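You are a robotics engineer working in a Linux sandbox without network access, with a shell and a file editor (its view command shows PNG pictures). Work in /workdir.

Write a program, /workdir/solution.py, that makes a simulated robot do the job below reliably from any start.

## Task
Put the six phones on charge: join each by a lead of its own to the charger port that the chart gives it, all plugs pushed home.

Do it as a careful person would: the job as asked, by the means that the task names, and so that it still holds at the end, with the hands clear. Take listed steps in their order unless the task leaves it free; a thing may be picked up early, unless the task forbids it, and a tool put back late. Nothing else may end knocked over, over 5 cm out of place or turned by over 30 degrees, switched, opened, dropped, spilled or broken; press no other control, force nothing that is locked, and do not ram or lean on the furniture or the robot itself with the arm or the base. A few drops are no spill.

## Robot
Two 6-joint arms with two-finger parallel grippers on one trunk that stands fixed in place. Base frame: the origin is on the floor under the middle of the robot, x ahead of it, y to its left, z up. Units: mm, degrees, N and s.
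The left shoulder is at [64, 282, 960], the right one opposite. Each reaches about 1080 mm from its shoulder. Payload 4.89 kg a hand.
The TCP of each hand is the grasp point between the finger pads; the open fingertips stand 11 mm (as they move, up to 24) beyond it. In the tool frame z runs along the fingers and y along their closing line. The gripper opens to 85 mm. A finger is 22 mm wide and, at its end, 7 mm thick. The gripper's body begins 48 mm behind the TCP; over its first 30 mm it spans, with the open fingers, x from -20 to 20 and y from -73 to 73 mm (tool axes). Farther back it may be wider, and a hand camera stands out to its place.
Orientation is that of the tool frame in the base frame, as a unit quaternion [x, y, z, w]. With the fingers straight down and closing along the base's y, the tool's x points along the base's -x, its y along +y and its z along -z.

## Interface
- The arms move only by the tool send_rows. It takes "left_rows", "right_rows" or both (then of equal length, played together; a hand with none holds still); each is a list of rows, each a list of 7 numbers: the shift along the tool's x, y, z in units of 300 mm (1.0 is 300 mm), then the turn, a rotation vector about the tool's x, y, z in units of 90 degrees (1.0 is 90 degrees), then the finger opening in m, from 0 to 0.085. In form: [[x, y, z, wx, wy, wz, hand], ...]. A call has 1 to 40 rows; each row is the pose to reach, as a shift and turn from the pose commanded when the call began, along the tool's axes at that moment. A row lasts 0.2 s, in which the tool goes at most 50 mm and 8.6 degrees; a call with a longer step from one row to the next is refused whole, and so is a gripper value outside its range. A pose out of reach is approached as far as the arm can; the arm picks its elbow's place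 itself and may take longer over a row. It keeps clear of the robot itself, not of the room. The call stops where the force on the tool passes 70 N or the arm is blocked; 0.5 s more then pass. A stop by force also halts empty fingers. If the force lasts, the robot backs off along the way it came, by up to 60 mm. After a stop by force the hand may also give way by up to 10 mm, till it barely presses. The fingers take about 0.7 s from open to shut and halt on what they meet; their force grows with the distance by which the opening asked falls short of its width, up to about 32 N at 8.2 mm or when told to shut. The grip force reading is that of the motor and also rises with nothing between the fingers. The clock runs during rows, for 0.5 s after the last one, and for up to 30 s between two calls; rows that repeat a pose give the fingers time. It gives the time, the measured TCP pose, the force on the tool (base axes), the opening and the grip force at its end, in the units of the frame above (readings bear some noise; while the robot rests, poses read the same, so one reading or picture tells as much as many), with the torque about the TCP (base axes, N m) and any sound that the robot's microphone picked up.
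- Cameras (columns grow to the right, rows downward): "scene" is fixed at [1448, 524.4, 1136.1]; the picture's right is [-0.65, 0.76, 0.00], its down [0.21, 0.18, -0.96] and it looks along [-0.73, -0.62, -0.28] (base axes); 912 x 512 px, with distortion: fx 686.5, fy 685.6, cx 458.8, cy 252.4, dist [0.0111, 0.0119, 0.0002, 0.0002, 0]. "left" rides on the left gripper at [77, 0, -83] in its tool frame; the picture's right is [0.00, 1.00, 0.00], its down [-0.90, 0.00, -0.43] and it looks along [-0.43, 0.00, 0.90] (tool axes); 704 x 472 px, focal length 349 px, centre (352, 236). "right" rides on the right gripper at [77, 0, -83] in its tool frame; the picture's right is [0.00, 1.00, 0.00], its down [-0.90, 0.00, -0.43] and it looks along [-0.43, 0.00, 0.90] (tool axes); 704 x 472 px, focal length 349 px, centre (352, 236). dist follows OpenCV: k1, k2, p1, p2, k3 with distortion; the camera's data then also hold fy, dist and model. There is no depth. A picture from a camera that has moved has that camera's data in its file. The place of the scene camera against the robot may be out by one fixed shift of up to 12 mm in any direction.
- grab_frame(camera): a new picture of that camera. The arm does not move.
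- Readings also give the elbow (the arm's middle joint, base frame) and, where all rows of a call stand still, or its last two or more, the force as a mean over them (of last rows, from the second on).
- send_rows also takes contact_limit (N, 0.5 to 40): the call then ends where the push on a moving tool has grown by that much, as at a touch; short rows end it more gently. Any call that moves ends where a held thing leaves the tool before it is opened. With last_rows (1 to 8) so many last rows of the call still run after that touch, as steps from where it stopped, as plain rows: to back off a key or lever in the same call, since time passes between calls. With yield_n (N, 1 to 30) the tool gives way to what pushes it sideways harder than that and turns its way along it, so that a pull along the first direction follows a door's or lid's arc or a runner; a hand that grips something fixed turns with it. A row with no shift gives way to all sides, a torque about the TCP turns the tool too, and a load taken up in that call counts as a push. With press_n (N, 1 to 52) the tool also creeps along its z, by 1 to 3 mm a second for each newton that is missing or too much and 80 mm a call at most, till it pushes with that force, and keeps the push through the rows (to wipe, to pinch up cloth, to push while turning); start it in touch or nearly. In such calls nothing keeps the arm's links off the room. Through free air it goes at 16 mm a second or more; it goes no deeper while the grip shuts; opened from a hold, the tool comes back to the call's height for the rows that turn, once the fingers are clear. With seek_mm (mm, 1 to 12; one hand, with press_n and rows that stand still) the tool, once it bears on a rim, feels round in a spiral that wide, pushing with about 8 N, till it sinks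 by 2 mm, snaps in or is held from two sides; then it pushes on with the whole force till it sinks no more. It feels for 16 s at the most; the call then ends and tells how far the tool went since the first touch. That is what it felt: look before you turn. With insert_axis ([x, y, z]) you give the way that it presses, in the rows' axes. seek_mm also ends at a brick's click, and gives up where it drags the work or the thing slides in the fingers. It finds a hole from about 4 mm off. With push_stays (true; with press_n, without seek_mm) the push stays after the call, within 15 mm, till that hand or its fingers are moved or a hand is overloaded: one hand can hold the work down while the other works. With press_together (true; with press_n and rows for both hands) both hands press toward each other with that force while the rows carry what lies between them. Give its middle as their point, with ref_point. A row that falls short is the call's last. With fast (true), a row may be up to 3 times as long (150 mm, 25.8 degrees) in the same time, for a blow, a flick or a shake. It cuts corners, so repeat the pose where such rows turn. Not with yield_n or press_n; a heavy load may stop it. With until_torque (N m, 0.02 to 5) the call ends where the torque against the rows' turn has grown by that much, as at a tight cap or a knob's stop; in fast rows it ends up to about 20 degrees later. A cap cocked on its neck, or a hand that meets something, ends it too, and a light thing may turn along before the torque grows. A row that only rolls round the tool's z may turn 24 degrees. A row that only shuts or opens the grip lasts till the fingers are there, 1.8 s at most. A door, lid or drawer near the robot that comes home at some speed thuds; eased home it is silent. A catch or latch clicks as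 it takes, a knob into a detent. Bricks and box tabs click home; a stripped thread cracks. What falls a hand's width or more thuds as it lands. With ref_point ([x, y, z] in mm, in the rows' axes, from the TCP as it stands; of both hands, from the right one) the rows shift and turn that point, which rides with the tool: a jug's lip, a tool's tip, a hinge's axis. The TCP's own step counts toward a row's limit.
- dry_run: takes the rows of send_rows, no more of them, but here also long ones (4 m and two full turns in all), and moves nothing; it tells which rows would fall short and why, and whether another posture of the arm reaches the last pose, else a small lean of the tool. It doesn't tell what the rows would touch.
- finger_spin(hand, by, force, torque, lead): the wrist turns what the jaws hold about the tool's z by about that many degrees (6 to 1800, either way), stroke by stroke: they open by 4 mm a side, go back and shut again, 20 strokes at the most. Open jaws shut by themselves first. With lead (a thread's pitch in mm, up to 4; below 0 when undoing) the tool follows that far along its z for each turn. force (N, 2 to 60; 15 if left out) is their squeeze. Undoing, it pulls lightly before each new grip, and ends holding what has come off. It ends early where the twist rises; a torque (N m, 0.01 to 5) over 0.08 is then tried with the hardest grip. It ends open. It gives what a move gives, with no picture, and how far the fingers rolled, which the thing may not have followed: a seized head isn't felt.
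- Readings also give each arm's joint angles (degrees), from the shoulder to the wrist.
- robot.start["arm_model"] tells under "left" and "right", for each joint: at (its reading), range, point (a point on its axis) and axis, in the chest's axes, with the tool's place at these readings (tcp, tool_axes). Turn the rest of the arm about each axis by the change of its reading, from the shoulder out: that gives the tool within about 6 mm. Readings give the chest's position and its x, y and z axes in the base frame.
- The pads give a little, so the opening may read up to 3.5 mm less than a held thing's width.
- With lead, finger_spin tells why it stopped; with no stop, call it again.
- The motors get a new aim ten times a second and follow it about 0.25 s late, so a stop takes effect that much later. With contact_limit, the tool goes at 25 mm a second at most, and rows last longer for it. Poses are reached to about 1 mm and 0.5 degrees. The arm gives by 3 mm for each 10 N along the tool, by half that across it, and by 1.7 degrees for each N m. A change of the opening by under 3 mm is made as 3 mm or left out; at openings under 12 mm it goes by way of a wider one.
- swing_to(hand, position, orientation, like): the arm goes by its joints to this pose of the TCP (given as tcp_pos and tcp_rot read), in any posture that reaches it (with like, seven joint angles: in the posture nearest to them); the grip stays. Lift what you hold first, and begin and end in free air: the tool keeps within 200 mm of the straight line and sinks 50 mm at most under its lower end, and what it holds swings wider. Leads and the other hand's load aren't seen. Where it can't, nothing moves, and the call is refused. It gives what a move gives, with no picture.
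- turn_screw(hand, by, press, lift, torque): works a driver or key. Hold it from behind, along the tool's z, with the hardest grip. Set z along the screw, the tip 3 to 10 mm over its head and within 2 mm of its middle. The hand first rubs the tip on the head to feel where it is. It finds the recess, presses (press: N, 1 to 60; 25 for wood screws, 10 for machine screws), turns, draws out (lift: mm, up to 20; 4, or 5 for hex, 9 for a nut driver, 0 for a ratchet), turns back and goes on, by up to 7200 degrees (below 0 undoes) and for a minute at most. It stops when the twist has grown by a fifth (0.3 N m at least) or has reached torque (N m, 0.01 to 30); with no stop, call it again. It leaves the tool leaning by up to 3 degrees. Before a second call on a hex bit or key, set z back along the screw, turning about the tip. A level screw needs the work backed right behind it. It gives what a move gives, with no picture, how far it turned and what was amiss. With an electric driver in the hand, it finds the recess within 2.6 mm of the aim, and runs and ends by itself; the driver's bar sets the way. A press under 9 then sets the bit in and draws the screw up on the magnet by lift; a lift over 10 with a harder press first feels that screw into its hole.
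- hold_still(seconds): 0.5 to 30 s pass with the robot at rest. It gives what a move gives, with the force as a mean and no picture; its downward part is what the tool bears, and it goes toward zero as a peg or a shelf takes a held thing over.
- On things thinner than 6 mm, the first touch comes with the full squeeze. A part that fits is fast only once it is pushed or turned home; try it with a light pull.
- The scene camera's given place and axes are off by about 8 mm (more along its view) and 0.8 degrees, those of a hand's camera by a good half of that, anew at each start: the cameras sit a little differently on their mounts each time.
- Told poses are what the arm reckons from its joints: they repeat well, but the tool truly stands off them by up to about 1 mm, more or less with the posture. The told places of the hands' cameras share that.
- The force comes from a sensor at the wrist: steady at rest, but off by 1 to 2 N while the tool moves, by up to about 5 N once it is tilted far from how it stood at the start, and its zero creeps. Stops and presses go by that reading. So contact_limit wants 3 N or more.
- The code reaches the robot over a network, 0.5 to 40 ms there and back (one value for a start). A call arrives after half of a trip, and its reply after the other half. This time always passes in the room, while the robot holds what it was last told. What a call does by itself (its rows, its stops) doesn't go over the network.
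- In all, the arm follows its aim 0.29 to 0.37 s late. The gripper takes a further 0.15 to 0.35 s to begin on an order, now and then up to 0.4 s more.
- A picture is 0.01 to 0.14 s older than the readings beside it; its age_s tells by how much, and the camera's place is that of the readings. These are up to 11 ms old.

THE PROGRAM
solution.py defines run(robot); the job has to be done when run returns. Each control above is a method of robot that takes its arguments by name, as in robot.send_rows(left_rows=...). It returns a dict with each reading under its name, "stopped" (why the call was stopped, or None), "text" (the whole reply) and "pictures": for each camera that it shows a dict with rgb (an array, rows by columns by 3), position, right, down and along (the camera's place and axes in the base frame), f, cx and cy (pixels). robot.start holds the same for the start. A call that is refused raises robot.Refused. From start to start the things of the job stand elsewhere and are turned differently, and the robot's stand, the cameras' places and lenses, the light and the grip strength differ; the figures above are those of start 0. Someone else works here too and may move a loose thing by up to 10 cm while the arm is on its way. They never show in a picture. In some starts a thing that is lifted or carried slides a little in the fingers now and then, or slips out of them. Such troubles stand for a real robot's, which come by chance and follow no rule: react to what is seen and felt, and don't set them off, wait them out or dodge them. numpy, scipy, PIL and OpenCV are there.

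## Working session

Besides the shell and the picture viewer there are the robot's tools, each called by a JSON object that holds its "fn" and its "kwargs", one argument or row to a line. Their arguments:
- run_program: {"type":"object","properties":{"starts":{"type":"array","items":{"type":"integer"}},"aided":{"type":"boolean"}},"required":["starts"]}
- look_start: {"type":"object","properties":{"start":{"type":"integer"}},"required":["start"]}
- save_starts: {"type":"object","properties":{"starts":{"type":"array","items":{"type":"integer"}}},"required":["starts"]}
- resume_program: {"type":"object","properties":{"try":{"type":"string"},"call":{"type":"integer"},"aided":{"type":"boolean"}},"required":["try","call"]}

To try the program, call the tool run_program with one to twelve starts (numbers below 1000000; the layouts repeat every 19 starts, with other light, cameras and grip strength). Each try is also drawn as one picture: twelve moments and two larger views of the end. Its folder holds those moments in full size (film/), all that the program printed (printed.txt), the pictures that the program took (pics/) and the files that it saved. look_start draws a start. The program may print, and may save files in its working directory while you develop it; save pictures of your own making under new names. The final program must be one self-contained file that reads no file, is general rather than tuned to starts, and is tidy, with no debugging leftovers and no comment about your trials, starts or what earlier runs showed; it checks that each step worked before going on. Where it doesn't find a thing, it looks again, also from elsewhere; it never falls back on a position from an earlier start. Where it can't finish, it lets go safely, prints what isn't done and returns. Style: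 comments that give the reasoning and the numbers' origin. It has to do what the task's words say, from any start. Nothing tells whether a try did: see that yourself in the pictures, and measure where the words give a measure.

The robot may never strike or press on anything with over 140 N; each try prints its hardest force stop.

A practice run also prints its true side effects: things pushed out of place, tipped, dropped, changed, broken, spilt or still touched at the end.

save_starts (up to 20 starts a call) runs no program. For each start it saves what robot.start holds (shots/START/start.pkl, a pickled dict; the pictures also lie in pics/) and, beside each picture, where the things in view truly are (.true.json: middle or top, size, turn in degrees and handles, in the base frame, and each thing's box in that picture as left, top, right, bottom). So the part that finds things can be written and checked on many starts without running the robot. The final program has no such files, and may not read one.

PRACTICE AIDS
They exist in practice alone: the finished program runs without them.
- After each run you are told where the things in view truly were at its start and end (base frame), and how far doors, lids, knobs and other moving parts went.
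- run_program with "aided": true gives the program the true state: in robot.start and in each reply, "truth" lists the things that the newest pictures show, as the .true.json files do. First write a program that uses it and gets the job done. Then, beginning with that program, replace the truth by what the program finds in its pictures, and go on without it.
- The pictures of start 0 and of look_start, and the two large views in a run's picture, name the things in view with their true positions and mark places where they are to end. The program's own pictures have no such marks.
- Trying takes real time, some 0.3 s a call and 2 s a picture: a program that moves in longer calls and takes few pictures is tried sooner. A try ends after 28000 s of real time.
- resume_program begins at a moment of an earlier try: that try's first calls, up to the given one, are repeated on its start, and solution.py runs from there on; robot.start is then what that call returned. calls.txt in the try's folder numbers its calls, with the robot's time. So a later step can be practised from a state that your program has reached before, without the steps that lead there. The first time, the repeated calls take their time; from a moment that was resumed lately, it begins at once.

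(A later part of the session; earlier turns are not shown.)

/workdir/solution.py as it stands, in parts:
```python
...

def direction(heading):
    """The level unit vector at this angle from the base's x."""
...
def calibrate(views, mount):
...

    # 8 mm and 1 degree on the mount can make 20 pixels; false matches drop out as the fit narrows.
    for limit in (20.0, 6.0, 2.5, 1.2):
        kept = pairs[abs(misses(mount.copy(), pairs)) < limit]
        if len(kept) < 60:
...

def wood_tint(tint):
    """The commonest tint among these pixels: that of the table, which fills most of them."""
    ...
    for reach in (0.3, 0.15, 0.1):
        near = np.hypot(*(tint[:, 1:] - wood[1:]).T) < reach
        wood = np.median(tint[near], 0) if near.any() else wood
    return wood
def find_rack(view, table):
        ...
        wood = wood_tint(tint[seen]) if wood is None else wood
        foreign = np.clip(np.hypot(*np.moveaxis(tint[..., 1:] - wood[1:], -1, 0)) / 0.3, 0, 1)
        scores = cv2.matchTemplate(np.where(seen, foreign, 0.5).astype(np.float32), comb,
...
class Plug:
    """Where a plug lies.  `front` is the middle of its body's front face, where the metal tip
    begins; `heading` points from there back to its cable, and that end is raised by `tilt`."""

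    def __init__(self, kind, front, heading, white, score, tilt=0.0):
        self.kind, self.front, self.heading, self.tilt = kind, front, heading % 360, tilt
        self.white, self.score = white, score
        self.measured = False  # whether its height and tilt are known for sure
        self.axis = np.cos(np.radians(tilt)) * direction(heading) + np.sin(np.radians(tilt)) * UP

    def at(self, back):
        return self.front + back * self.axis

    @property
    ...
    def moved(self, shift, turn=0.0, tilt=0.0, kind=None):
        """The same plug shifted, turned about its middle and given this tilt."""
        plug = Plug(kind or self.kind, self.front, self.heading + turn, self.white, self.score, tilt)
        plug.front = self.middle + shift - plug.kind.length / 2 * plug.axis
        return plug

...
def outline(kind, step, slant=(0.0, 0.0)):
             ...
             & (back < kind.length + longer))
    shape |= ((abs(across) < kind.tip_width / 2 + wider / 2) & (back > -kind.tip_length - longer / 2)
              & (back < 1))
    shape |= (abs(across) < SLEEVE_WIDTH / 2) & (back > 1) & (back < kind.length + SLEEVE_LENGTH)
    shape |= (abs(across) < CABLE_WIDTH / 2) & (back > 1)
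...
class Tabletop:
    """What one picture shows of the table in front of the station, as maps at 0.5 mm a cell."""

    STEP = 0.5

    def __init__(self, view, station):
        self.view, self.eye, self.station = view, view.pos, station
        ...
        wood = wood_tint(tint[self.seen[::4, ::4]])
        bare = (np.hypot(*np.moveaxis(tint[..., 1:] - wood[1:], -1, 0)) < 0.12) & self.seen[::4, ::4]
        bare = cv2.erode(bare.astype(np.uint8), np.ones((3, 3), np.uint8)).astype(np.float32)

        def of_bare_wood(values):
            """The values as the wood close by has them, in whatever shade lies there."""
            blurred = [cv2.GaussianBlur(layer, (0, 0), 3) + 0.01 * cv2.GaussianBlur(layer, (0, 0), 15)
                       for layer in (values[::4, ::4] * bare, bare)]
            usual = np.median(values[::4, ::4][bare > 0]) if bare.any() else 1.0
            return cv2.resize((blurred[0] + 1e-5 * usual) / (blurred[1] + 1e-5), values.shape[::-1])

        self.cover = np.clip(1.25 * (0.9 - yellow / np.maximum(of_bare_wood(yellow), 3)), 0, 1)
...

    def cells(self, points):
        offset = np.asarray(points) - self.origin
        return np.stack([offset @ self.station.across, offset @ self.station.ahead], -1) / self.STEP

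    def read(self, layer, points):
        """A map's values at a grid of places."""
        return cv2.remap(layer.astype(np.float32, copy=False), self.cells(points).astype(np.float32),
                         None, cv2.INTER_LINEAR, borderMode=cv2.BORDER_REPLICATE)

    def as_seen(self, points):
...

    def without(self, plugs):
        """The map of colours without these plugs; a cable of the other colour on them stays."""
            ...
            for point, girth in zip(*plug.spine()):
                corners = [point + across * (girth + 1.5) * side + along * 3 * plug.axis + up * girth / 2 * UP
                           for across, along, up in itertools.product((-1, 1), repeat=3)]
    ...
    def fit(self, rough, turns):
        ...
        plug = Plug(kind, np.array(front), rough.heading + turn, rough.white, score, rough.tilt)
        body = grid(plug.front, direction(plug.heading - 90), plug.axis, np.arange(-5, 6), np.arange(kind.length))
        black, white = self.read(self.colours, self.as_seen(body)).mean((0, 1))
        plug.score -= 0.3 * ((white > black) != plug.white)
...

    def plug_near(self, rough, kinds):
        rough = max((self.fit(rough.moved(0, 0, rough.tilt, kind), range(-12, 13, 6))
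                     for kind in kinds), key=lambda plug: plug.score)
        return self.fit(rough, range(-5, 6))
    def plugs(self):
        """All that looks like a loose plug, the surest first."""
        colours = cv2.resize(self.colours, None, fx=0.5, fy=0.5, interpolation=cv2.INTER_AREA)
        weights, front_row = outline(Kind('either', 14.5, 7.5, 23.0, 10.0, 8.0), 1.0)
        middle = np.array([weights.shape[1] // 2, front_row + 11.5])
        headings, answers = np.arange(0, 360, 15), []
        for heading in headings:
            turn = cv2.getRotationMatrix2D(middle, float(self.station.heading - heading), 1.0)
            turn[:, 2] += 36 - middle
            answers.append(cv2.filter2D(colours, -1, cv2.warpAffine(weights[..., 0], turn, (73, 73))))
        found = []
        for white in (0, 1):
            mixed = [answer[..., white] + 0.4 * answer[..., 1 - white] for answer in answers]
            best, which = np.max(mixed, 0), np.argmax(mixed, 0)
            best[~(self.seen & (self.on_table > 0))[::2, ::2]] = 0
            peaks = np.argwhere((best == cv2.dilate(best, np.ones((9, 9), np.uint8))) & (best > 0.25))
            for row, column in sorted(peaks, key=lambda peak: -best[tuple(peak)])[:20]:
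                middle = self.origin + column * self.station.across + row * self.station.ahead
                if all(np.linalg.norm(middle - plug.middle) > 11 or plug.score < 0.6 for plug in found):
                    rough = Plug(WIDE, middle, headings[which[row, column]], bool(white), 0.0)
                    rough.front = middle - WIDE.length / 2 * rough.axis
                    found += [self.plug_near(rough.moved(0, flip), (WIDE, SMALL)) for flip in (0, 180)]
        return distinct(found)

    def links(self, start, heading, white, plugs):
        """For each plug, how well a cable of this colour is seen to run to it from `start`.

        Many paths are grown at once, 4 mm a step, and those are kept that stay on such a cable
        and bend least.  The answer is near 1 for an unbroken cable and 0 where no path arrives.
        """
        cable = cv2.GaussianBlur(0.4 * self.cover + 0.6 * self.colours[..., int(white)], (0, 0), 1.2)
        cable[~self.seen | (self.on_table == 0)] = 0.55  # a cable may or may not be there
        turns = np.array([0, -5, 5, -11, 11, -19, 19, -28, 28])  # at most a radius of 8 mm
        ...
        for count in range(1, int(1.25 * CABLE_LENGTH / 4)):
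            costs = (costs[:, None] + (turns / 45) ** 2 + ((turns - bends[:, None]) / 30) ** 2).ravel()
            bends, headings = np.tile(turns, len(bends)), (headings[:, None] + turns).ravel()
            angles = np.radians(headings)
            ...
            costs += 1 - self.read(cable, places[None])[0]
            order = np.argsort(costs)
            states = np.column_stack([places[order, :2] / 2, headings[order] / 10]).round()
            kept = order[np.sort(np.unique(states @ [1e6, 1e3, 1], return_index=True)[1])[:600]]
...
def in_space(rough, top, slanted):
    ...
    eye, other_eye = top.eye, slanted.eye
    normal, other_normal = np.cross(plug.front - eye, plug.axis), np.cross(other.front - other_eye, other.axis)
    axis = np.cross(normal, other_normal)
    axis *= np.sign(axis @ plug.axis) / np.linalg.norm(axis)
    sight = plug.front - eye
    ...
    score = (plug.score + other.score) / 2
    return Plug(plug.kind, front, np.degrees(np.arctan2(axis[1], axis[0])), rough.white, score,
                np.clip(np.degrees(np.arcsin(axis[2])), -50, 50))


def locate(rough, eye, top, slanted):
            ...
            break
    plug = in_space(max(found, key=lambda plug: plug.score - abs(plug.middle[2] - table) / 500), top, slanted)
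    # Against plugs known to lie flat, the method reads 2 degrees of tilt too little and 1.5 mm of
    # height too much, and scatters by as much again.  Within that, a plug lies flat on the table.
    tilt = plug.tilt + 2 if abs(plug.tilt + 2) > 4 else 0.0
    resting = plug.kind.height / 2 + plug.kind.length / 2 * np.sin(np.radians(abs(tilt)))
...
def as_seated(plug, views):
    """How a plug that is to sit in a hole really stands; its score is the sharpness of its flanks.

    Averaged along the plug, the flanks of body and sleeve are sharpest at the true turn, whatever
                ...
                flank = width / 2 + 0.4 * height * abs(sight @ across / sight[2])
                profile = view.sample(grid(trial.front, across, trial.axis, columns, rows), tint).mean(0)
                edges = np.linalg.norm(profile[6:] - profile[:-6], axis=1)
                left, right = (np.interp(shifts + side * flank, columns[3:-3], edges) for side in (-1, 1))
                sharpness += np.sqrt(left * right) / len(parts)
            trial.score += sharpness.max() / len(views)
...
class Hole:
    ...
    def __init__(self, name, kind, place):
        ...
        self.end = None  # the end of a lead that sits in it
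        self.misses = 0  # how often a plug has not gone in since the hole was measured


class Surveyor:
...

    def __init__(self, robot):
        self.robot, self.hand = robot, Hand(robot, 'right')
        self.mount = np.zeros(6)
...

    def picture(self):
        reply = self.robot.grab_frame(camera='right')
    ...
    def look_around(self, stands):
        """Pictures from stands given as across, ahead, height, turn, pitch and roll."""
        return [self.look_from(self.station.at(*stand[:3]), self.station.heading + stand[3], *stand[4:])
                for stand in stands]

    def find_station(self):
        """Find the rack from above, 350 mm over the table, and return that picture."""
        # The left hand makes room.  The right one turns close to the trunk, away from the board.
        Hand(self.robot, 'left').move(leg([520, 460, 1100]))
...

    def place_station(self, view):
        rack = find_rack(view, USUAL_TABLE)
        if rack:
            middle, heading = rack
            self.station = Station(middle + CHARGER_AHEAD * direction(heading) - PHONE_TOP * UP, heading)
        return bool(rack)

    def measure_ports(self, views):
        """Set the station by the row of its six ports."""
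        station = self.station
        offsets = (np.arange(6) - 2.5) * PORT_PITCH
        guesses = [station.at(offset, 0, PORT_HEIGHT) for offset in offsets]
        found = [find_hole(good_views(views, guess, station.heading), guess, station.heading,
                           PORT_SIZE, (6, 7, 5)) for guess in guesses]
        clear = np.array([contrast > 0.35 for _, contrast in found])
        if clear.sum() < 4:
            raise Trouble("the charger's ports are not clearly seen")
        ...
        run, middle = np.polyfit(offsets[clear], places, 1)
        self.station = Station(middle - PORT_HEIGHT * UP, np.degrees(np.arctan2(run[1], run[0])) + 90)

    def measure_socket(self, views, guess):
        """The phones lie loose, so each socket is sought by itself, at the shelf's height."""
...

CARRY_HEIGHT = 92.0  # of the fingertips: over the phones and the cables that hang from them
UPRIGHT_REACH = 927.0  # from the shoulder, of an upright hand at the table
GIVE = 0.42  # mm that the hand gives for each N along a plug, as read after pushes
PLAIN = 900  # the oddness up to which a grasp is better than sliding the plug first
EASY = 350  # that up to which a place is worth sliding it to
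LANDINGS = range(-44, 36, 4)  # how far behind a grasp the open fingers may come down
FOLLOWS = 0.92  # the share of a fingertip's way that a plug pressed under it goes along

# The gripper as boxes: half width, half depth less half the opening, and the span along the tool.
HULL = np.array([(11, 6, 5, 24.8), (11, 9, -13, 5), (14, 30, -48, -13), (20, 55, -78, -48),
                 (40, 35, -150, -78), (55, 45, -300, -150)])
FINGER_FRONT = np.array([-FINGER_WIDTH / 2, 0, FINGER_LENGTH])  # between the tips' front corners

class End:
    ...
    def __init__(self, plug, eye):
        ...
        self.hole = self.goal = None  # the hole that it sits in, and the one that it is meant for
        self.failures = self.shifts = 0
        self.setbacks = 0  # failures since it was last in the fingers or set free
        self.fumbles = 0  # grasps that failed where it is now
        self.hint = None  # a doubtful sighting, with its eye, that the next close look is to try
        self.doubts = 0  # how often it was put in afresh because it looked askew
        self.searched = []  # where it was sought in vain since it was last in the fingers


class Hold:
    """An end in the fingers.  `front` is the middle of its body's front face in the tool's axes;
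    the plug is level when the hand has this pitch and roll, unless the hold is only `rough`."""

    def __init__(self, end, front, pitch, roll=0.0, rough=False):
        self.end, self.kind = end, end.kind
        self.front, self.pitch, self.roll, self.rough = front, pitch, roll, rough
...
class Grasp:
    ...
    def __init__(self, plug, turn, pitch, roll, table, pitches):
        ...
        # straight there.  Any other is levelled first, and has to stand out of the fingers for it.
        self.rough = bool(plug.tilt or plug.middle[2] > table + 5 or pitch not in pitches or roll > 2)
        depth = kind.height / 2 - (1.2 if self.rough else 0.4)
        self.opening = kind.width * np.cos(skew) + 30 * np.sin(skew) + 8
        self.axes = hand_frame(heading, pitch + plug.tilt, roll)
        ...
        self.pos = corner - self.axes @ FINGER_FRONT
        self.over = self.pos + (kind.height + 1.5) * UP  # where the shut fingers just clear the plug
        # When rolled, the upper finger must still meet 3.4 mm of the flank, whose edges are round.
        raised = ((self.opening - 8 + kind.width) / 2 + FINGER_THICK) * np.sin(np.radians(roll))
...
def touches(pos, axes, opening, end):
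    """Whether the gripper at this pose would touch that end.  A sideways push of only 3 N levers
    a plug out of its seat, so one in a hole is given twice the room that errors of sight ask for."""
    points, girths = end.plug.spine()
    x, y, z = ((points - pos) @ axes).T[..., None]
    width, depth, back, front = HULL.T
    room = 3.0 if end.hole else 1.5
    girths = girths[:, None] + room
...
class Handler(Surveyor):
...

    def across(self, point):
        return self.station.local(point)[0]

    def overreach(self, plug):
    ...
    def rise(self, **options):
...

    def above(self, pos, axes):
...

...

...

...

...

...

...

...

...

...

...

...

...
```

```bash
cd /workdir; cat > tmp/e2.py <<'E'
import sys; sys.path.insert(0,'/workdir/dev'); from ed import *
sub(P, '''    begins; `heading` points from there back to its cable, and that end is raised by `tilt`."""
''', '''    begins; `heading` points from there back to its cable, and that end is raised by `tilt`.

    The `score` tells how well its outline fits the picture: a plug in the open scores 0.7, one
    among cables 0.55, and cables alone up to 0.45.
    """
''')
sub(P, '''    def at(self, back):
''', '''    def at(self, back):
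        """The point of its axis so far behind the front face."""
''')
sub(P, '''        plug = Plug(kind or self.kind, self.front, self.heading + turn, self.white, self.score, tilt)
        plug.front = self.middle + shift - plug.kind.length / 2 * plug.axis
''', '''        kind = kind or self.kind
        plug = Plug(kind, self.front, self.heading + turn, self.white, self.score, tilt)
        plug.front = self.middle + shift - kind.length / 2 * plug.axis
''')
sub(P, '''    shape |= ((abs(across) < kind.tip_width / 2 + wider / 2) & (back > -kind.tip_length - longer / 2)
              & (back < 1))
''', '''    shape |= ((abs(across) < kind.tip_width / 2 + wider / 2)
              & (back > -kind.tip_length - longer / 2) & (back < 1))
''')
sub(P, '''        bare = (np.hypot(*np.moveaxis(tint[..., 1:] - wood[1:], -1, 0)) < 0.12) & self.seen[::4, ::4]
''', '''        bare = (unlikeness(tint, wood) < 0.12) & self.seen[::4, ::4]
''')
sub(S, '''def wood_tint(tint):''', '''def unlikeness(tint, other):
    """How far tints differ from another in colour, whatever their brightness."""
    return np.hypot(*np.moveaxis(tint[..., 1:] - other[1:], -1, 0))


def wood_tint(tint):''')
sub(S, '''        near = np.hypot(*(tint[:, 1:] - wood[1:]).T) < reach
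''', '''        near = unlikeness(tint, wood) < reach
''')
sub(S, '''np.clip(np.hypot(*np.moveaxis(tint[..., 1:] - wood[1:], -1, 0)) / 0.3, 0, 1)''', '''np.clip(unlikeness(tint, wood) / 0.3, 0, 1)''')
sub(P, '''            blurred = [cv2.GaussianBlur(layer, (0, 0), 3) + 0.01 * cv2.GaussianBlur(layer, (0, 0), 15)
                       for layer in (values[::4, ::4] * bare, bare)]
            usual = np.median(values[::4, ::4][bare > 0]) if bare.any() else 1.0
            return cv2.resize((blurred[0] + 1e-5 * usual) / (blurred[1] + 1e-5), values.shape[::-1])
''', '''            total, weight = (
                cv2.GaussianBlur(layer, (0, 0), 3) + 0.01 * cv2.GaussianBlur(layer, (0, 0), 15)
                for layer in (values[::4, ::4] * bare, bare))
            usual = np.median(values[::4, ::4][bare > 0]) if bare.any() else 1.0
            return cv2.resize((total + 1e-5 * usual) / (weight + 1e-5), values.shape[::-1])
''')
sub(P, '''    """What one picture shows of the table in front of the station, as maps at 0.5 mm a cell."""
''', '''    """What one picture shows of the table in front of the station, as maps at 0.5 mm a cell.

    `cover` tells how much of a cell is not wood, and `colours` parts that into black and white.
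    """
''')
sub(P, '''    def cells(self, points):
''', '''    def cells(self, points):
        """The column and row of the maps in which each of these places lies."""
''')
sub(P, '''        return cv2.remap(layer.astype(np.float32, copy=False), self.cells(points).astype(np.float32),
                         None, cv2.INTER_LINEAR, borderMode=cv2.BORDER_REPLICATE)
''', '''        cells = self.cells(points).astype(np.float32)
        return cv2.remap(layer.astype(np.float32, copy=False), cells, None, cv2.INTER_LINEAR,
                         borderMode=cv2.BORDER_REPLICATE)
''')
between(P, '''                corners = [point + across * (girth''', '''                metal = ''', '''                box = np.array([(girth + 1.5) * side, 3 * plug.axis, girth / 2 * UP])
                corners = point + np.array(list(itertools.product((-1, 1), repeat=3))) @ box
                cells = cv2.convexHull(self.cells(self.as_seen(corners)).round().astype(np.int32))
''')
sub(P, '''        body = grid(plug.front, direction(plug.heading - 90), plug.axis, np.arange(-5, 6), np.arange(kind.length))
''', '''        # A body of the other colour is another plug.
        body = grid(plug.front, direction(plug.heading - 90), plug.axis, np.arange(-5, 6),
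                    np.arange(kind.length))
''')
sub(P, '''    def plug_near(self, rough, kinds):
''', '''    def plug_near(self, rough, kinds):
        """The plug of one of these kinds that fits best near a roughly known one."""
''')
between(P, '''        """All that looks like a loose plug''', '''        return distinct(found)''', '''        """All that looks like a loose plug, the surest first.

        An outline half way between the two kinds is run over a coarser map at every 15 degrees.
        Where it answers, both kinds are fitted, either way round.
        """
        colours = cv2.resize(self.colours, None, fx=0.5, fy=0.5, interpolation=cv2.INTER_AREA)
        weights, front_row = outline(Kind('either', 14.5, 7.5, 23.0, 10.0, 8.0), 1.0)
        middle = np.array([weights.shape[1] // 2, front_row + 11.5])
        headings, answers = np.arange(0, 360, 15), []
        for heading in headings:
            turn = cv2.getRotationMatrix2D(middle, float(self.station.heading - heading), 1.0)
            turn[:, 2] += 36 - middle
            turned = cv2.warpAffine(weights[..., 0], turn, (73, 73))
            answers.append(cv2.filter2D(colours, -1, turned))
        found = []
        for white in (0, 1):
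            mixed = [answer[..., white] + 0.4 * answer[..., 1 - white] for answer in answers]
            best, which = np.max(mixed, 0), np.argmax(mixed, 0)
            best[~(self.seen & (self.on_table > 0))[::2, ::2]] = 0
            nearby = cv2.dilate(best, np.ones((9, 9), np.uint8))
            peaks = np.argwhere((best == nearby) & (best > 0.25))
            for row, column in sorted(peaks, key=lambda peak: -best[tuple(peak)])[:20]:
                middle = self.origin + column * self.station.across + row * self.station.ahead
                if all(np.linalg.norm(middle - plug.middle) > 11 or plug.score < 0.6
                       for plug in found):
                    rough = Plug(WIDE, middle, headings[which[row, column]], bool(white), 0.0)
                    rough.front = middle - WIDE.length / 2 * rough.axis
                    found += [self.plug_near(rough.moved(0, flip), (WIDE, SMALL))
                              for flip in (0, 180)]
''')
sub(P, '''        cable = cv2.GaussianBlur(0.4 * self.cover + 0.6 * self.colours[..., int(white)], (0, 0), 1.2)
''', '''        cable = 0.4 * self.cover + 0.6 * self.colours[..., int(white)]
        cable = cv2.GaussianBlur(cable, (0, 0), 1.2)
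''')
sub(P, '''            costs = (costs[:, None] + (turns / 45) ** 2 + ((turns - bends[:, None]) / 30) ** 2).ravel()
''', '''            jerks = turns - bends[:, None]
            costs = (costs[:, None] + (turns / 45) ** 2 + (jerks / 30) ** 2).ravel()
''')
sub(P, '''            order = np.argsort(costs)
''', '''            # Of paths within 2 mm and 10 degrees of each other, only the best goes on.
            order = np.argsort(costs)
''')
sub(P, '''    normal, other_normal = np.cross(plug.front - eye, plug.axis), np.cross(other.front - other_eye, other.axis)
''', '''    normal = np.cross(plug.front - eye, plug.axis)
    other_normal = np.cross(other.front - other_eye, other.axis)
''')
sub(P, '''    return Plug(plug.kind, front, np.degrees(np.arctan2(axis[1], axis[0])), rough.white, score,
                np.clip(np.degrees(np.arcsin(axis[2])), -50, 50))
''', '''    tilt = np.clip(np.degrees(np.arcsin(axis[2])), -50, 50)
    return Plug(plug.kind, front, heading_of(axis), rough.white, score, tilt)
''')
between(P, '''    plug = in_space(max(found''', '''    tilt = plug.tilt + 2''', '''    likeliest = max(found, key=lambda plug: plug.score - abs(plug.middle[2] - table) / 500)
    plug = in_space(likeliest, top, slanted)
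    # On a plug that lies flat, this reads 2 degrees of tilt too little and 1.5 mm of height too
    # much, and scatters by as much again.  Within that, a plug is taken to lie flat on the table.
''')
sub(P, '''    """How a plug that is to sit in a hole really stands; its score is the sharpness of its flanks.
''', '''    """How a plug that is to sit in a hole really stands, scored by the sharpness of its flanks.
''')
between(P, '''                profile = view.sample(''', '''                sharpness += ''', '''                places = grid(trial.front, across, trial.axis, columns, rows)
                profile = view.sample(places, tint).mean(0)
                edges = np.linalg.norm(profile[6:] - profile[:-6], axis=1)
                left, right = (np.interp(shifts + side * flank, columns[3:-3], edges)
                               for side in (-1, 1))
''')

# ---- survey
sub(V, '''        self.misses = 0  # how often a plug has not gone in since the hole was measured
''', '''        self.contrast = 0.0  # of a socket's opening, when it was last seen
        self.doubtful = False  # whether it has to be measured again
''')
between(V, '''    def __init__(self, robot):
        self.robot, self.hand''', '''    def picture(self)''', '''    # Stands for the survey.  The hand is turned about each of its axes for the calibration; the
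    # second and third stand face the chart, and the last three the openings.
    STANDS = np.array([(70, 0, 210, 45, 0, 15), (50, 0, 230, 5, -45, 0), (-70, 0, 230, 20, -45, 0),
                       (-100, 20, 200, -40, 0, -15), (-120, -10, 122, 0, -35, 0),
                       (0, -10, 122, 0, -35, 0), (115, -10, 125, 0, -35, 0)])

    def __init__(self, robot):
        self.robot, self.hand = robot, Hand(robot, 'right')
        self.mount = np.zeros(6)
        self.station = self.chart = None
        self.holes = []

    def look_from(self, pos, heading, pitch=0.0, roll=0.0):
        """A picture with the open hand at this pose."""
        # The rows at rest let the fingers open and the arm stand still before the picture.
        dwell = 1 if self.hand.opening > 80 else 3
        axes = self.hand.leaned(pos, hand_frame(heading, pitch, roll))
        self.hand.move(leg(pos, axes, 85, dwell=dwell))
        return self.picture()

''')
between(V, '''        return [self.look_from(self.station.at(*stand''', '''    def find_station''', '''        station = self.station
        return [self.look_from(station.at(*stand[:3]), station.heading + stand[3], *stand[4:])
                for stand in stands]

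''')
sub(V, '''        """Find the rack from above, 350 mm over the table, and return that picture."""
''', '''        """Find the rack from above, and return that picture.

        From 350 mm over the table the camera takes in most of what the right hand can reach.
        """
''')
between(V, '''    def place_station''', '''    def measure_ports''', '''    def place_station(self, view):
        """Set the station roughly by the rack; tell whether this picture shows it."""
        rack = find_rack(view, USUAL_TABLE)
        if rack:
            middle, heading = rack
            origin = middle + CHARGER_AHEAD * direction(heading) - PHONE_TOP * UP
            self.station = Station(origin, heading)
        return bool(rack)

''')
sub(V, '''        clear = np.array([contrast > 0.35 for _, contrast in found])
''', '''        # A port in plain view has twice this contrast, or more.
        clear = np.array([contrast > 0.35 for _, contrast in found])
''')
sub(V, '''np.degrees(np.arctan2(run[1], run[0])) + 90)''', '''heading_of(run) + 90)''')
between(V, '''    def measure_socket''', None, '''    def measure_socket(self, socket, views):
        """The phones lie loose, so each socket is sought by itself, at the shelf's height.

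        A black cable before it may look like one too, but not as clearly as the socket did.
        """
        heading, guess = self.station.heading, socket.place + AXIS_DROP * UP
        place, contrast = find_hole(good_views(views, guess, heading), guess, heading,
                                    SOCKET_SIZE, (12, 6, 0))
        log('socket', self.station.local(place), round(contrast, 2), 'was', self.station.local(guess), round(socket.contrast, 2))  #D
        socket.doubtful = contrast < max(0.2, 0.7 * socket.contrast)
        if not socket.doubtful:
            socket.place[:2], socket.contrast = place[:2], contrast

    def measure_again(self, socket):
        """Look at a socket from close by, as its phone may have been nudged."""
        across = min(self.station.local(socket.place)[0], 115)  # as far as the arm reaches
        stands = [(across + aside, -10, 135, 0, -35, 0) for aside in (-70, 0)]
        self.measure_socket(socket, self.look_around(stands))
        socket.doubtful = False

    def feel_height(self):
        """Touch the charger's top between two numbers: the hand's own reckoning of heights is up
        to 1 mm off, and the fingers have to stop just short of the table."""
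        station, hand = self.station, self.hand
        top = station.at(0, -18, CHARGER_TOP + FINGER_LENGTH)
        hand.move(leg(top + 60 * UP, hand_frame(station.heading), 0, dwell=2),
                  leg(top + 5 * UP, dwell=2))
        hand.travel(leg(top - 5 * UP, step=1.5), contact_limit=4)
        error = hand.pos[2] - top[2]
        log('felt', error)  #D
        hand.move(leg(top + 60 * UP))
        if abs(error) > 3.5:
            raise Trouble("the charger's top is not felt where it was seen")
        station.origin[2] += error

    def read_chart(self, views, phones):
        """The phones' places in the rack in the order of the chart's rows."""
        others = (self.look_around([(across, 0, 240, 0, -45, 0)])[0] for across in (20, 90, -60))
        for view in itertools.chain(views, others):
            reading = self.chart.read(view, phones)
            if reading:
                order, paper = reading
                self.station.cast = paper[0] / paper[2]
                return order
        raise Trouble('the chart cannot be read')

    def measure(self, above, views):
        """Measure the station's holes in these pictures, and pair them as the chart says."""
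        features = calibrate([above] + views, self.mount)
        self.place_station(above)
        self.measure_ports([above] + views)
        station = self.station
        self.chart = Chart(features, station)
        sockets = [Hole('phone %d from the robot' % (slot + 1), SMALL, station.at(
            (slot - 2.5) * PHONE_PITCH, -CHARGER_AHEAD, SOCKET_HEIGHT - AXIS_DROP))
            for slot in range(6)]
        for socket in sockets:
            self.measure_socket(socket, views)
        order = self.read_chart(views[1:3], phone_colours(above, station))
        self.feel_height()
        for socket in sockets:
            socket.place[2] = station.table + SOCKET_HEIGHT - AXIS_DROP
        slots = range(6) if first_port_is_nearest(above, station) else range(5, -1, -1)
        ports = [Hole('port %d' % (row + 1), WIDE,
                      station.at((slot - 2.5) * PORT_PITCH, 0, PORT_HEIGHT - AXIS_DROP))
                 for row, slot in enumerate(slots)]
        # The chart lists the ports from 1 to 6, top down.
        for port, slot in zip(ports, order):
            port.partner, sockets[slot].partner = sockets[slot], port
        self.holes = ports + sockets

    def survey(self):
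        """Find and measure the station.  What is not made out is looked at from other stands."""
        above = self.find_station()
        for farther in (0, 12, 24):
            stands = self.STANDS + np.array([-farther, farther, farther, 0, 0, 0])
            try:
                return self.measure(above, self.look_around(stands))
            except FAILURES as failure:
                log('SURVEY', failure)  #D
                last = failure
        raise last
''')
sub(B, '''def direction(heading):''', '''# In a picture that shows nothing to measure, the fits fail with one of the other two.
FAILURES = (Trouble, ValueError, cv2.error)


def direction(heading):''')
E
python tmp/e2.py; sh dev/build.sh final; python dev/astdiff.py tmp/final_v10.py solution.py | sed -n '45,200p' | cut -c1-170
```

```text
+        near = unlikeness(tint, wood) < reach
-        foreign = np.clip(np.hypot(*np.moveaxis(tint[..., 1:] - wood[1:], -1, 0)) / 0.3, 0, 1)
+        foreign = np.clip(unlikeness(tint, wood) / 0.3, 0, 1)
-        if np.linalg.norm(sight) < 290 and sight @ direction(heading) > 0.4 * np.linalg.norm(sight) and (25 < column < columns - 25) and (15 < row < rows - 15) and view.
+        distance = np.linalg.norm(sight)
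+        if distance < 290 and sight @ direction(heading) > 0.4 * distance and (25 < column < columns - 25) and (15 < row < rows - 15) and view.clear_of_open_fingers()[ro
-        return (abs(across) < CHARGER_LENGTH / 2 + margin) & (ahead < margin) & (height < CHARGER_TOP + margin) | (abs(across) < 3 * PHONE_PITCH + 7 + margin) & (ahead <
+        charger = (abs(across) < CHARGER_LENGTH / 2 + margin) & (ahead < margin) & (height < CHARGER_TOP + margin)
+        rack = (abs(across) < 3 * PHONE_PITCH + 7 + margin) & (ahead < 5 - CHARGER_AHEAD + margin) & (height < PHONE_TOP + margin)
+        return charger | rack
-        return np.any([self.holds(places + height * rise, 2.0) for height in (0, 20, 39, 55, 71)], 0)
+        heights = (0, 20, 39, 55, 71)
+        return np.any([self.holds(places + height * rise, 2.0) for height in heights], 0)
-    return np.array([np.median(view.sample(grid(station.at((slot - 2.5) * PHONE_PITCH, -CHARGER_AHEAD, PHONE_TOP), station.across, -station.ahead, np.arange(-20, 21, 2),
+    colours = []
+    for slot in range(6):
+        front = station.at((slot - 2.5) * PHONE_PITCH, -CHARGER_AHEAD, PHONE_TOP)
+        patch = grid(front, station.across, -station.ahead, range(-20, 21, 2), range(15, 70, 2))
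+        colours.append(np.median(view.sample(patch), (0, 1)))
+    return np.array(colours)
-        label = view.sample(grid(station.at((slot - 2.5) * PORT_PITCH, 0, CHARGER_TOP), station.across, -station.ahead, np.arange(-16, 16, 0.5), np.arange(11, 20, 0.5)))
-        inks.append((label.mean(2) < 0.6 * np.percentile(label.mean(2), 80)).mean())
+        front = station.at((slot - 2.5) * PORT_PITCH, 0, CHARGER_TOP)
+        label = view.sample(grid(front, station.across, -station.ahead, np.arange(-16, 16, 0.5), np.arange(11, 20, 0.5))).mean(2)
+        inks.append((label < 0.6 * np.percentile(label, 80)).mean())
-        plug = Plug(kind or self.kind, self.front, self.heading + turn, self.white, self.score, tilt)
-        plug.front = self.middle + shift - plug.kind.length / 2 * plug.axis
+        kind = kind or self.kind
+        plug = Plug(kind, self.front, self.heading + turn, self.white, self.score, tilt)
+        plug.front = self.middle + shift - kind.length / 2 * plug.axis
-        bare = (np.hypot(*np.moveaxis(tint[..., 1:] - wood[1:], -1, 0)) < 0.12) & self.seen[::4, ::4]
+        bare = (unlikeness(tint, wood) < 0.12) & self.seen[::4, ::4]
-            blurred = [cv2.GaussianBlur(layer, (0, 0), 3) + 0.01 * cv2.GaussianBlur(layer, (0, 0), 15) for layer in (values[::4, ::4] * bare, bare)]
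+            total, weight = (cv2.GaussianBlur(layer, (0, 0), 3) + 0.01 * cv2.GaussianBlur(layer, (0, 0), 15) for layer in (values[::4, ::4] * bare, bare))
-            return cv2.resize((blurred[0] + 1e-05 * usual) / (blurred[1] + 1e-05), values.shape[::-1])
+            return cv2.resize((total + 1e-05 * usual) / (weight + 1e-05), values.shape[::-1])
-        return cv2.remap(layer.astype(np.float32, copy=False), self.cells(points).astype(np.float32), None, cv2.INTER_LINEAR, borderMode=cv2.BORDER_REPLICATE)
+        cells = self.cells(points).astype(np.float32)
+        return cv2.remap(layer.astype(np.float32, copy=False), cells, None, cv2.INTER_LINEAR, borderMode=cv2.BORDER_REPLICATE)
-                corners = [point + across * (girth + 1.5) * side + along * 3 * plug.axis + up * girth / 2 * UP for across, along, up in itertools.product((-1, 1), repeat
-                cells = cv2.convexHull(self.cells(self.as_seen(np.array(corners))).round().astype(np.int32))
+                box = np.array([(girth + 1.5) * side, 3 * plug.axis, girth / 2 * UP])
+                corners = point + np.array(list(itertools.product((-1, 1), repeat=3))) @ box
+                cells = cv2.convexHull(self.cells(self.as_seen(corners)).round().astype(np.int32))
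-            answers.append(cv2.filter2D(colours, -1, cv2.warpAffine(weights[..., 0], turn, (73, 73))))
+            turned = cv2.warpAffine(weights[..., 0], turn, (73, 73))
+            answers.append(cv2.filter2D(colours, -1, turned))
-            peaks = np.argwhere((best == cv2.dilate(best, np.ones((9, 9), np.uint8))) & (best > 0.25))
+            nearby = cv2.dilate(best, np.ones((9, 9), np.uint8))
+            peaks = np.argwhere((best == nearby) & (best > 0.25))
-        cable = cv2.GaussianBlur(0.4 * self.cover + 0.6 * self.colours[..., int(white)], (0, 0), 1.2)
+        cable = 0.4 * self.cover + 0.6 * self.colours[..., int(white)]
+        cable = cv2.GaussianBlur(cable, (0, 0), 1.2)
-            costs = (costs[:, None] + (turns / 45) ** 2 + ((turns - bends[:, None]) / 30) ** 2).ravel()
+            jerks = turns - bends[:, None]
+            costs = (costs[:, None] + (turns / 45) ** 2 + (jerks / 30) ** 2).ravel()
-    normal, other_normal = (np.cross(plug.front - eye, plug.axis), np.cross(other.front - other_eye, other.axis))
+    normal = np.cross(plug.front - eye, plug.axis)
+    other_normal = np.cross(other.front - other_eye, other.axis)
-    return Plug(plug.kind, front, np.degrees(np.arctan2(axis[1], axis[0])), rough.white, score, np.clip(np.degrees(np.arcsin(axis[2])), -50, 50))
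+    tilt = np.clip(np.degrees(np.arcsin(axis[2])), -50, 50)
+    return Plug(plug.kind, front, heading_of(axis), rough.white, score, tilt)
-    plug = in_space(max(found, key=lambda plug: plug.score - abs(plug.middle[2] - table) / 500), top, slanted)
+    likeliest = max(found, key=lambda plug: plug.score - abs(plug.middle[2] - table) / 500)
+    plug = in_space(likeliest, top, slanted)
-                profile = view.sample(grid(trial.front, across, trial.axis, columns, rows), tint).mean(0)
+                places = grid(trial.front, across, trial.axis, columns, rows)
+                profile = view.sample(places, tint).mean(0)
-        self.misses = 0
+        self.contrast = 0.0
+        self.doubtful = False
+    STANDS = np.array([(70, 0, 210, 45, 0, 15), (50, 0, 230, 5, -45, 0), (-70, 0, 230, 20, -45, 0), (-100, 20, 200, -40, 0, -15), (-120, -10, 122, 0, -35, 0), (0, -10, 1
-        self.hand.move(leg(pos, self.hand.leaned(pos, hand_frame(heading, pitch, roll)), 85, dwell=dwell))
+        axes = self.hand.leaned(pos, hand_frame(heading, pitch, roll))
+        self.hand.move(leg(pos, axes, 85, dwell=dwell))
-        return [self.look_from(self.station.at(*stand[:3]), self.station.heading + stand[3], *stand[4:]) for stand in stands]
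+        station = self.station
+        return [self.look_from(station.at(*stand[:3]), station.heading + stand[3], *stand[4:]) for stand in stands]
-            self.station = Station(middle + CHARGER_AHEAD * direction(heading) - PHONE_TOP * UP, heading)
+            origin = middle + CHARGER_AHEAD * direction(heading) - PHONE_TOP * UP
+            self.station = Station(origin, heading)
-        self.station = Station(middle - PORT_HEIGHT * UP, np.degrees(np.arctan2(run[1], run[0])) + 90)
-
-    def measure_socket(self, views, guess):
-        station = self.station
-        place, contrast = find_hole(good_views(views, guess, station.heading), guess, station.heading, SOCKET_SIZE, (12, 6, 0))
-        return place if contrast > 0.2 else None
+        self.station = Station(middle - PORT_HEIGHT * UP, heading_of(run) + 90)
+
+    def measure_socket(self, socket, views):
+        heading, guess = (self.station.heading, socket.place + AXIS_DROP * UP)
+        place, contrast = find_hole(good_views(views, guess, heading), guess, heading, SOCKET_SIZE, (12, 6, 0))
+        socket.doubtful = contrast < max(0.2, 0.7 * socket.contrast)
+        if not socket.doubtful:
+            socket.place[:2], socket.contrast = (place[:2], contrast)
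-        across = self.station.local(socket.place)[0]
-        views = self.look_around([(min(across, 115) + aside, -10, 135, 0, -35, 0) for aside in (-70, 0)])
-        place = self.measure_socket(views, socket.place + AXIS_DROP * UP)
-        if place is not None:
-            socket.place[:2] = place[:2]
+        across = min(self.station.local(socket.place)[0], 115)
+        stands = [(across + aside, -10, 135, 0, -35, 0) for aside in (-70, 0)]
+        self.measure_socket(socket, self.look_around(stands))
+        socket.doubtful = False
-        if hand.travel(leg(top - 5 * UP, step=1.5), contact_limit=4):
-            raise Trouble("the charger's top is not where it was seen")
-        station.origin[2] += hand.pos[2] - top[2]
+        hand.travel(leg(top - 5 * UP, step=1.5), contact_limit=4)
+        error = hand.pos[2] - top[2]
+        if abs(error) > 3.5:
+            raise Trouble("the charger's top is not felt where it was seen")
+        station.origin[2] += error
-        for stand in ((20, 0, 240, 0, -45, 0), (90, 0, 240, 0, -45, 0), (-60, 0, 240, 0, -45, 0), None):
-            for view in views:
-                reading = self.chart.read(view, phones)
-                if reading:
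-                    order, paper = reading
-                    self.station.cast = paper[0] / paper[2]
-                    return order
-            views = self.look_around([stand] if stand else [])
+        others = (self.look_around([(across, 0, 240, 0, -45, 0)])[0] for across in (20, 90, -60))
+        for view in itertools.chain(views, others):
+            reading = self.chart.read(view, phones)
+            if reading:
+                order, paper = reading
+                self.station.cast = paper[0] / paper[2]
+                return order
-    def survey(self):
-        above = self.find_station()
-        views = [above] + self.look_around([(70, 0, 210, 45, 0, 15), (50, 0, 230, 5, -45, 0), (-70, 0, 230, 20, -45, 0), (-100, 20, 200, -40, 0, -15), (-120, -10, 122, 0
-        features = calibrate(views, self.mount)
+    def measure(self, above, views):
+        features = calibrate([above] + views, self.mount)
-        self.measure_ports(views)
+        self.measure_ports([above] + views)
-        phones = phone_colours(above, station)
-        sockets = []
-        for slot in range(6):
-            guess = station.at((slot - 2.5) * PHONE_PITCH, -CHARGER_AHEAD, SOCKET_HEIGHT)
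-            place = self.measure_socket(views, guess)
-            sockets.append(Hole('phone %d in the rack' % (slot + 1), SMALL, guess if place is None else place))
-        order = self.read_chart(views[2:4], phones)
+        sockets = [Hole('phone %d from the robot' % (slot + 1), SMALL, station.at((slot - 2.5) * PHONE_PITCH, -CHARGER_AHEAD, SOCKET_HEIGHT - AXIS_DROP)) for slot in ran
+        for socket in sockets:
+            self.measure_socket(socket, views)
+        order = self.read_chart(views[1:3], phone_colours(above, station))
+
+    def survey(self):
+        above = self.find_station()
+        for farther in (0, 12, 24):
+            stands = self.STANDS + np.array([-farther, farther, farther, 0, 0, 0])
+            try:
+                return self.measure(above, self.look_around(stands))
+            except FAILURES as failure:
+                last = failure
+        raise last
```

```bash
cd /workdir; cat > tmp/e3.py <<'E'
import sys; sys.path.insert(0,'/workdir/dev'); from ed import *
sub(C, '''    # 8 mm and 1 degree on the mount can make 20 pixels; false matches drop out as the fit narrows.
''', '''    # 8 mm and 1 degree on the mount can make 20 pixels; false matches drop out as the fit narrows.
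    mount[:] = 0
''')
between(V, '''    def measure_socket''', '''    def feel_height''', '''    def measure_socket(self, socket, views):
        """Seek a socket at the shelf's height, and tell whether these pictures show it.

        The phones lie loose, so each has to be sought by itself.  A black cable may look like a
        socket too, but not as clearly as the socket did.
        """
        heading, guess = self.station.heading, socket.place + AXIS_DROP * UP
        place, contrast = find_hole(good_views(views, guess, heading), guess, heading,
                                    SOCKET_SIZE, (12, 6, 0))
        log('socket', self.station.local(place), round(contrast, 2), 'was', self.station.local(guess), round(socket.contrast, 2))  #D
        seen = contrast > max(0.2, 0.7 * socket.contrast)
        if seen:
            socket.place[:2], socket.contrast = place[:2], contrast
        return seen

    def measure_again(self, socket):
        """Look at a socket from close by, as its phone may have been nudged."""
        across = min(self.station.local(socket.place)[0], 115)  # as far as the arm reaches
        stands = [(across + aside, -10, 135, 0, -35, 0) for aside in (-70, 0)]
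        self.measure_socket(socket, self.look_around(stands))
        socket.doubtful = False

''')
sub(V, '''            self.measure_socket(socket, views)
''', '''            socket.doubtful = not self.measure_socket(socket, views)
''')

# ---- skills
between(K, 'CARRY_HEIGHT = ', '# The gripper as boxes', '''CARRY_HEIGHT = 92.0  # of the fingertips: over the phones and the cables that hang from them
UPRIGHT_REACH = 927.0  # from the shoulder, of an upright hand at the table, by the arm model
GIVE = 0.42  # mm that arm and pads give for each N along a plug
PLAIN = 900  # the oddness of a grasp turned by 30 degrees; beyond it, sliding first is safer
EASY = 350  # the oddness that a plug is to be left with after a slide
LANDINGS = range(-44, 36, 4)  # how far behind a grasp the open fingers may come down
FOLLOWS = 0.92  # the share of a fingertip's way that a plug pressed under it goes along
# Where a hole is felt for, across and up, in steps of 1.6 mm: its funnel takes a plug from 1.1 mm
# off, so these leave no gap.  The second is well beside it, and shows how deep a miss goes.
POKES = ((0, 0), (-3, 0), (1, 0), (-1, 0), (0, 1), (0, -1), (1, 1), (-1, 1), (1, -1), (-1, -1))

''')
between(K, '''        self.failures = self.shifts = 0''', '''class Hold:''', '''        self.hint = None  # a doubtful sighting, with its eye, that the next close look is to try
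        self.searched = []  # where it was sought in vain since it was last in the fingers
        self.shifts = 0  # how often it has been slid
        self.fumbles = 0  # grasps that failed where it is now
        self.setbacks = 0  # failures since it was last in the fingers or set free
        self.failures = 0  # those since it last went into a hole
        self.askew = False  # whether it looked askew in its hole
        self.doubts = 0  # how often it was put in afresh for that


''')
sub(K, '''        self.rough = bool(plug.tilt or plug.middle[2] > table + 5 or pitch not in pitches or roll > 2)
        depth = kind.height / 2 - (1.2 if self.rough else 0.4)
''', '''        flat = not plug.tilt and plug.middle[2] <= table + 5
        self.rough = not (flat and pitch in pitches and roll <= 2)
        depth = kind.height / 2 - (1.2 if self.rough else 0.4)
        # 4 mm of room on either side of the plug, whose body and tip are 30 mm long.
''')
sub(K, '''        self.over = self.pos + (kind.height + 1.5) * UP  # where the shut fingers just clear the plug
''', '''        self.over = self.pos + (kind.height + 1.5) * UP  # here the shut fingers just clear the plug
''')
sub(K, '''    """Whether the gripper at this pose would touch that end.  A sideways push of only 3 N levers
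    a plug out of its seat, so one in a hole is given twice the room that errors of sight ask for."""
''', '''    """Whether the gripper at this pose would touch that end.

    A sideways push of only 3 N levers a plug out of its seat, so one in a hole is given twice the
    1.5 mm of room that errors of sight ask for.
    """
''')
sub(K, '''    def across(self, point):
''', '''    def across(self, point):
        """How far along the charger a point lies."""
''')
sub(K, '''        return lift <= 0 or hand.travel(leg(hand.pos + min(lift, 10) * UP, step=5),
                                        leg(hand.pos + lift * (UP - lean * across), step=30), **options)
''', '''        legs = (leg(hand.pos + min(lift, 10) * UP, step=5),
                leg(hand.pos + lift * (UP - lean * across), step=30))
        return lift <= 0 or hand.travel(*legs, **options)
''')
sub(K, '''        off_square = wrapped(2 * (rough.heading''', '''        # The hand turns along with a plug that is over 30 degrees off square, to keep it in view.
        off_square = wrapped(2 * (rough.heading''')
sub(K, '''            for roll in range(0, 50, 4):
                axes = hand_frame(heading, 0, roll)
                pos = rough.middle + aside * direction(heading + 90) - (112 + 1.5 * roll) * axes[:, 2]
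                if self.hand.forearm(pos, axes) is not None:
''', '''            # It leans as far as the reach asks for, and then stands back to keep its height.
            aim = rough.middle + aside * direction(heading + 90)
            for roll in range(0, 50, 4):
                axes = hand_frame(heading, 0, roll)
                pos = aim - (112 + 1.5 * roll) * axes[:, 2]
                if self.hand.forearm(pos, axes):
''')
sub(K, '''        # A plug in the open scores 0.7, one among cables 0.55, and cables alone up to 0.45.
''', '''        # A poor fit may come from cables in the air above it, which the overlay leaves out.
''')
sub(K, '''            return (np.square(choice) @ [1, 0.5, 4] + 3 * abs(turn) * roll + 200 * (pitch not in pitches)
                    + 100 * (roll > 6) + PLAIN * (pitch < -5 or roll > 8))
''', '''            return (np.square(choice) @ [1, 0.5, 4] + 3 * abs(turn) * roll + 100 * (roll > 6)
                    + 200 * (pitch not in pitches) + PLAIN * (pitch < -5 or roll > 8))
''')
sub(K, '''        places = np.array([grid(over + axes @ [0, 0, FINGER_LENGTH] + height * UP, sideways, backward,
                                across[0], along[:, 0]) for height in heights])
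''', '''        tips = over + axes @ [0, 0, FINGER_LENGTH]
        places = np.array([grid(tips + height * UP, sideways, backward, across[0], along[:, 0])
                           for height in heights])
''')
between(K, '''        def risk(choice):''', '''        def possible(aside''', '''        def risk(choice):
            """In cables met; a detour counts for a fraction of one."""
            aside, back = choice
            row = abs(along - back) < FINGER_WIDTH / 2 + 2
            landing, swept = abs(across - aside) < 9, abs(across - aside / 2) < abs(aside) / 2 + 9
            total = (crossed(high, row & landing) + 0.7 * crossed(level, row & swept)
                     + abs(aside) / 150 + abs(back) / 100 + 0.2 * (back < 0) + 0.2 * self.whim(end))
            if grasp:
                under_fingers = abs(abs(across) - grasp.opening / 2 - FINGER_THICK / 2) < 4
                total += crossed(low, row & under_fingers)
            return total

''')
between(K, '''        places = [grid(foot''', '''    def come_over''', '''        outward = plug.kind.width / 2 + np.arange(2, 5.1, 0.5)
        others = top.without([plug]).sum(2)
        for turn in (-90, 90):
            flank = grid(foot, direction(plug.heading + turn), direction(plug.heading), outward,
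                         np.arange(2, plug.kind.length + 1))
            both = np.minimum(top.read(others, top.as_seen(flank)),
                              slanted.read(slanted.cover, slanted.as_seen(flank)))
            if both.max(1).mean() > 0.65:
                return True
        return False

''')
between(K, '''        hand.move(leg(high, hand.leaned(high, axes), 0''', '''        if np.linalg.norm(hand.pos - over) > 4''', '''        hand.move(leg(high, hand.leaned(high, axes), 0, dwell=2),
                  leg(entry - 35 * axes[:, 2], axes, step=30))
        # The force reading wanders while the hand moves, so one stop may be a false one.
        if not hand.travel(leg(entry, step=5, dwell=1), leg(over, step=5, dwell=1),
                           contact_limit=5):
            hand.travel(leg(np.append(hand.pos[:2], over[2]), step=3), leg(over, step=3, dwell=1),
                        contact_limit=5)
''')
sub(K, '''            if not hand.travel(leg(np.append(grasp.pos[:2], hand.aim[2]), step=4, dwell=1), contact_limit=5):
''', '''            along = leg(np.append(grasp.pos[:2], hand.aim[2]), step=4, dwell=1)
            if not hand.travel(along, contact_limit=5):
''')
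sub(K, '''        hand.grip(0)
        if hand.gap > kind.width + 2.2''', '''        hand.grip(0)
        # On the plug alone, the gap is within 2 mm of its width; a cable adds 3.6 mm.
        if hand.gap > kind.width + 2.2''')
sub(K, '''        front = hand.axes.T @ (plug.middle - hand.pos) * [1, 0, 1] - kind.length / 2 * plug_axis(grasp.pitch)
''', '''        middle = hand.axes.T @ (plug.middle - hand.pos) * [1, 0, 1]
        front = middle - kind.length / 2 * plug_axis(grasp.pitch)
''')
sub(K, '''    def held_front(self):
''', '''    def held_front(self):
        """Where the front face of the held plug is."""
''')
sub(K, '''        hand.travel(self.above(pos, axes), leg(pos + 20 * UP, hand.leaned(pos + 20 * UP, axes), step=25, dwell=1))
''', '''        near = pos + 20 * UP
        hand.travel(self.above(pos, axes), leg(near, hand.leaned(near, axes), step=25, dwell=1))
''')
sub(K, '''    def let_go(self):
''', '''    def let_go(self):
        """Open the fingers by no more than frees the plug, as others may sit close by, and rise."""
''')
between(K, '''            def pose(share, last_roll):''', '''        if not choice:
            raise Trouble('the %s plug at''', '''            def pose(share, last_roll):
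                axes = hand_frame(plug.heading + skew + share * turn, 0,
                                  roll + share * (last_roll - roll))
                edge = [0, -np.sign(roll) * FINGER_THICK, FINGER_LENGTH]
                return spot + share * way - axes @ edge, axes

            last_roll = next((less for less in np.sign(roll) * np.arange(6, abs(roll), 3)
                              if self.reaches(*pose(1, less - 2 * np.sign(roll)))), roll)
            return (pose(share, last_roll) for share in np.linspace(0, 1, 5))

        def oddness(choice):
            """Best is an upright fingertip on the plug's middle, with its long edge along it."""
            back, skew, roll = choice
            return (3 * abs(back) + abs(wrapped(2 * skew)) / 8 + abs(roll) + 8 * self.whim(end)
                    + abs(wrapped(plug.heading + skew - self.station.heading)) / 10)

        def possible(choice):
            return all(self.fits(pos - sink, axes, 0, self.seated())
                       for pos, axes in stroke(*choice))

        # Near the robot, a hand that leans far would fold the arm up against itself.
        lean = 48 if self.overreach(plug) > -60 else 24
        if nearer:
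            choices = itertools.product((0, -7), range(-180, 180, 5), range(36, lean + 1))
        else:
            choices = itertools.product((0, 8, 16), range(-180, 180, 15), range(-lean, lean + 1, 3))
        choice = next(filter(possible, sorted(choices, key=oddness)), None)
        if not choice and nearer < kind.width / 2 - 3:
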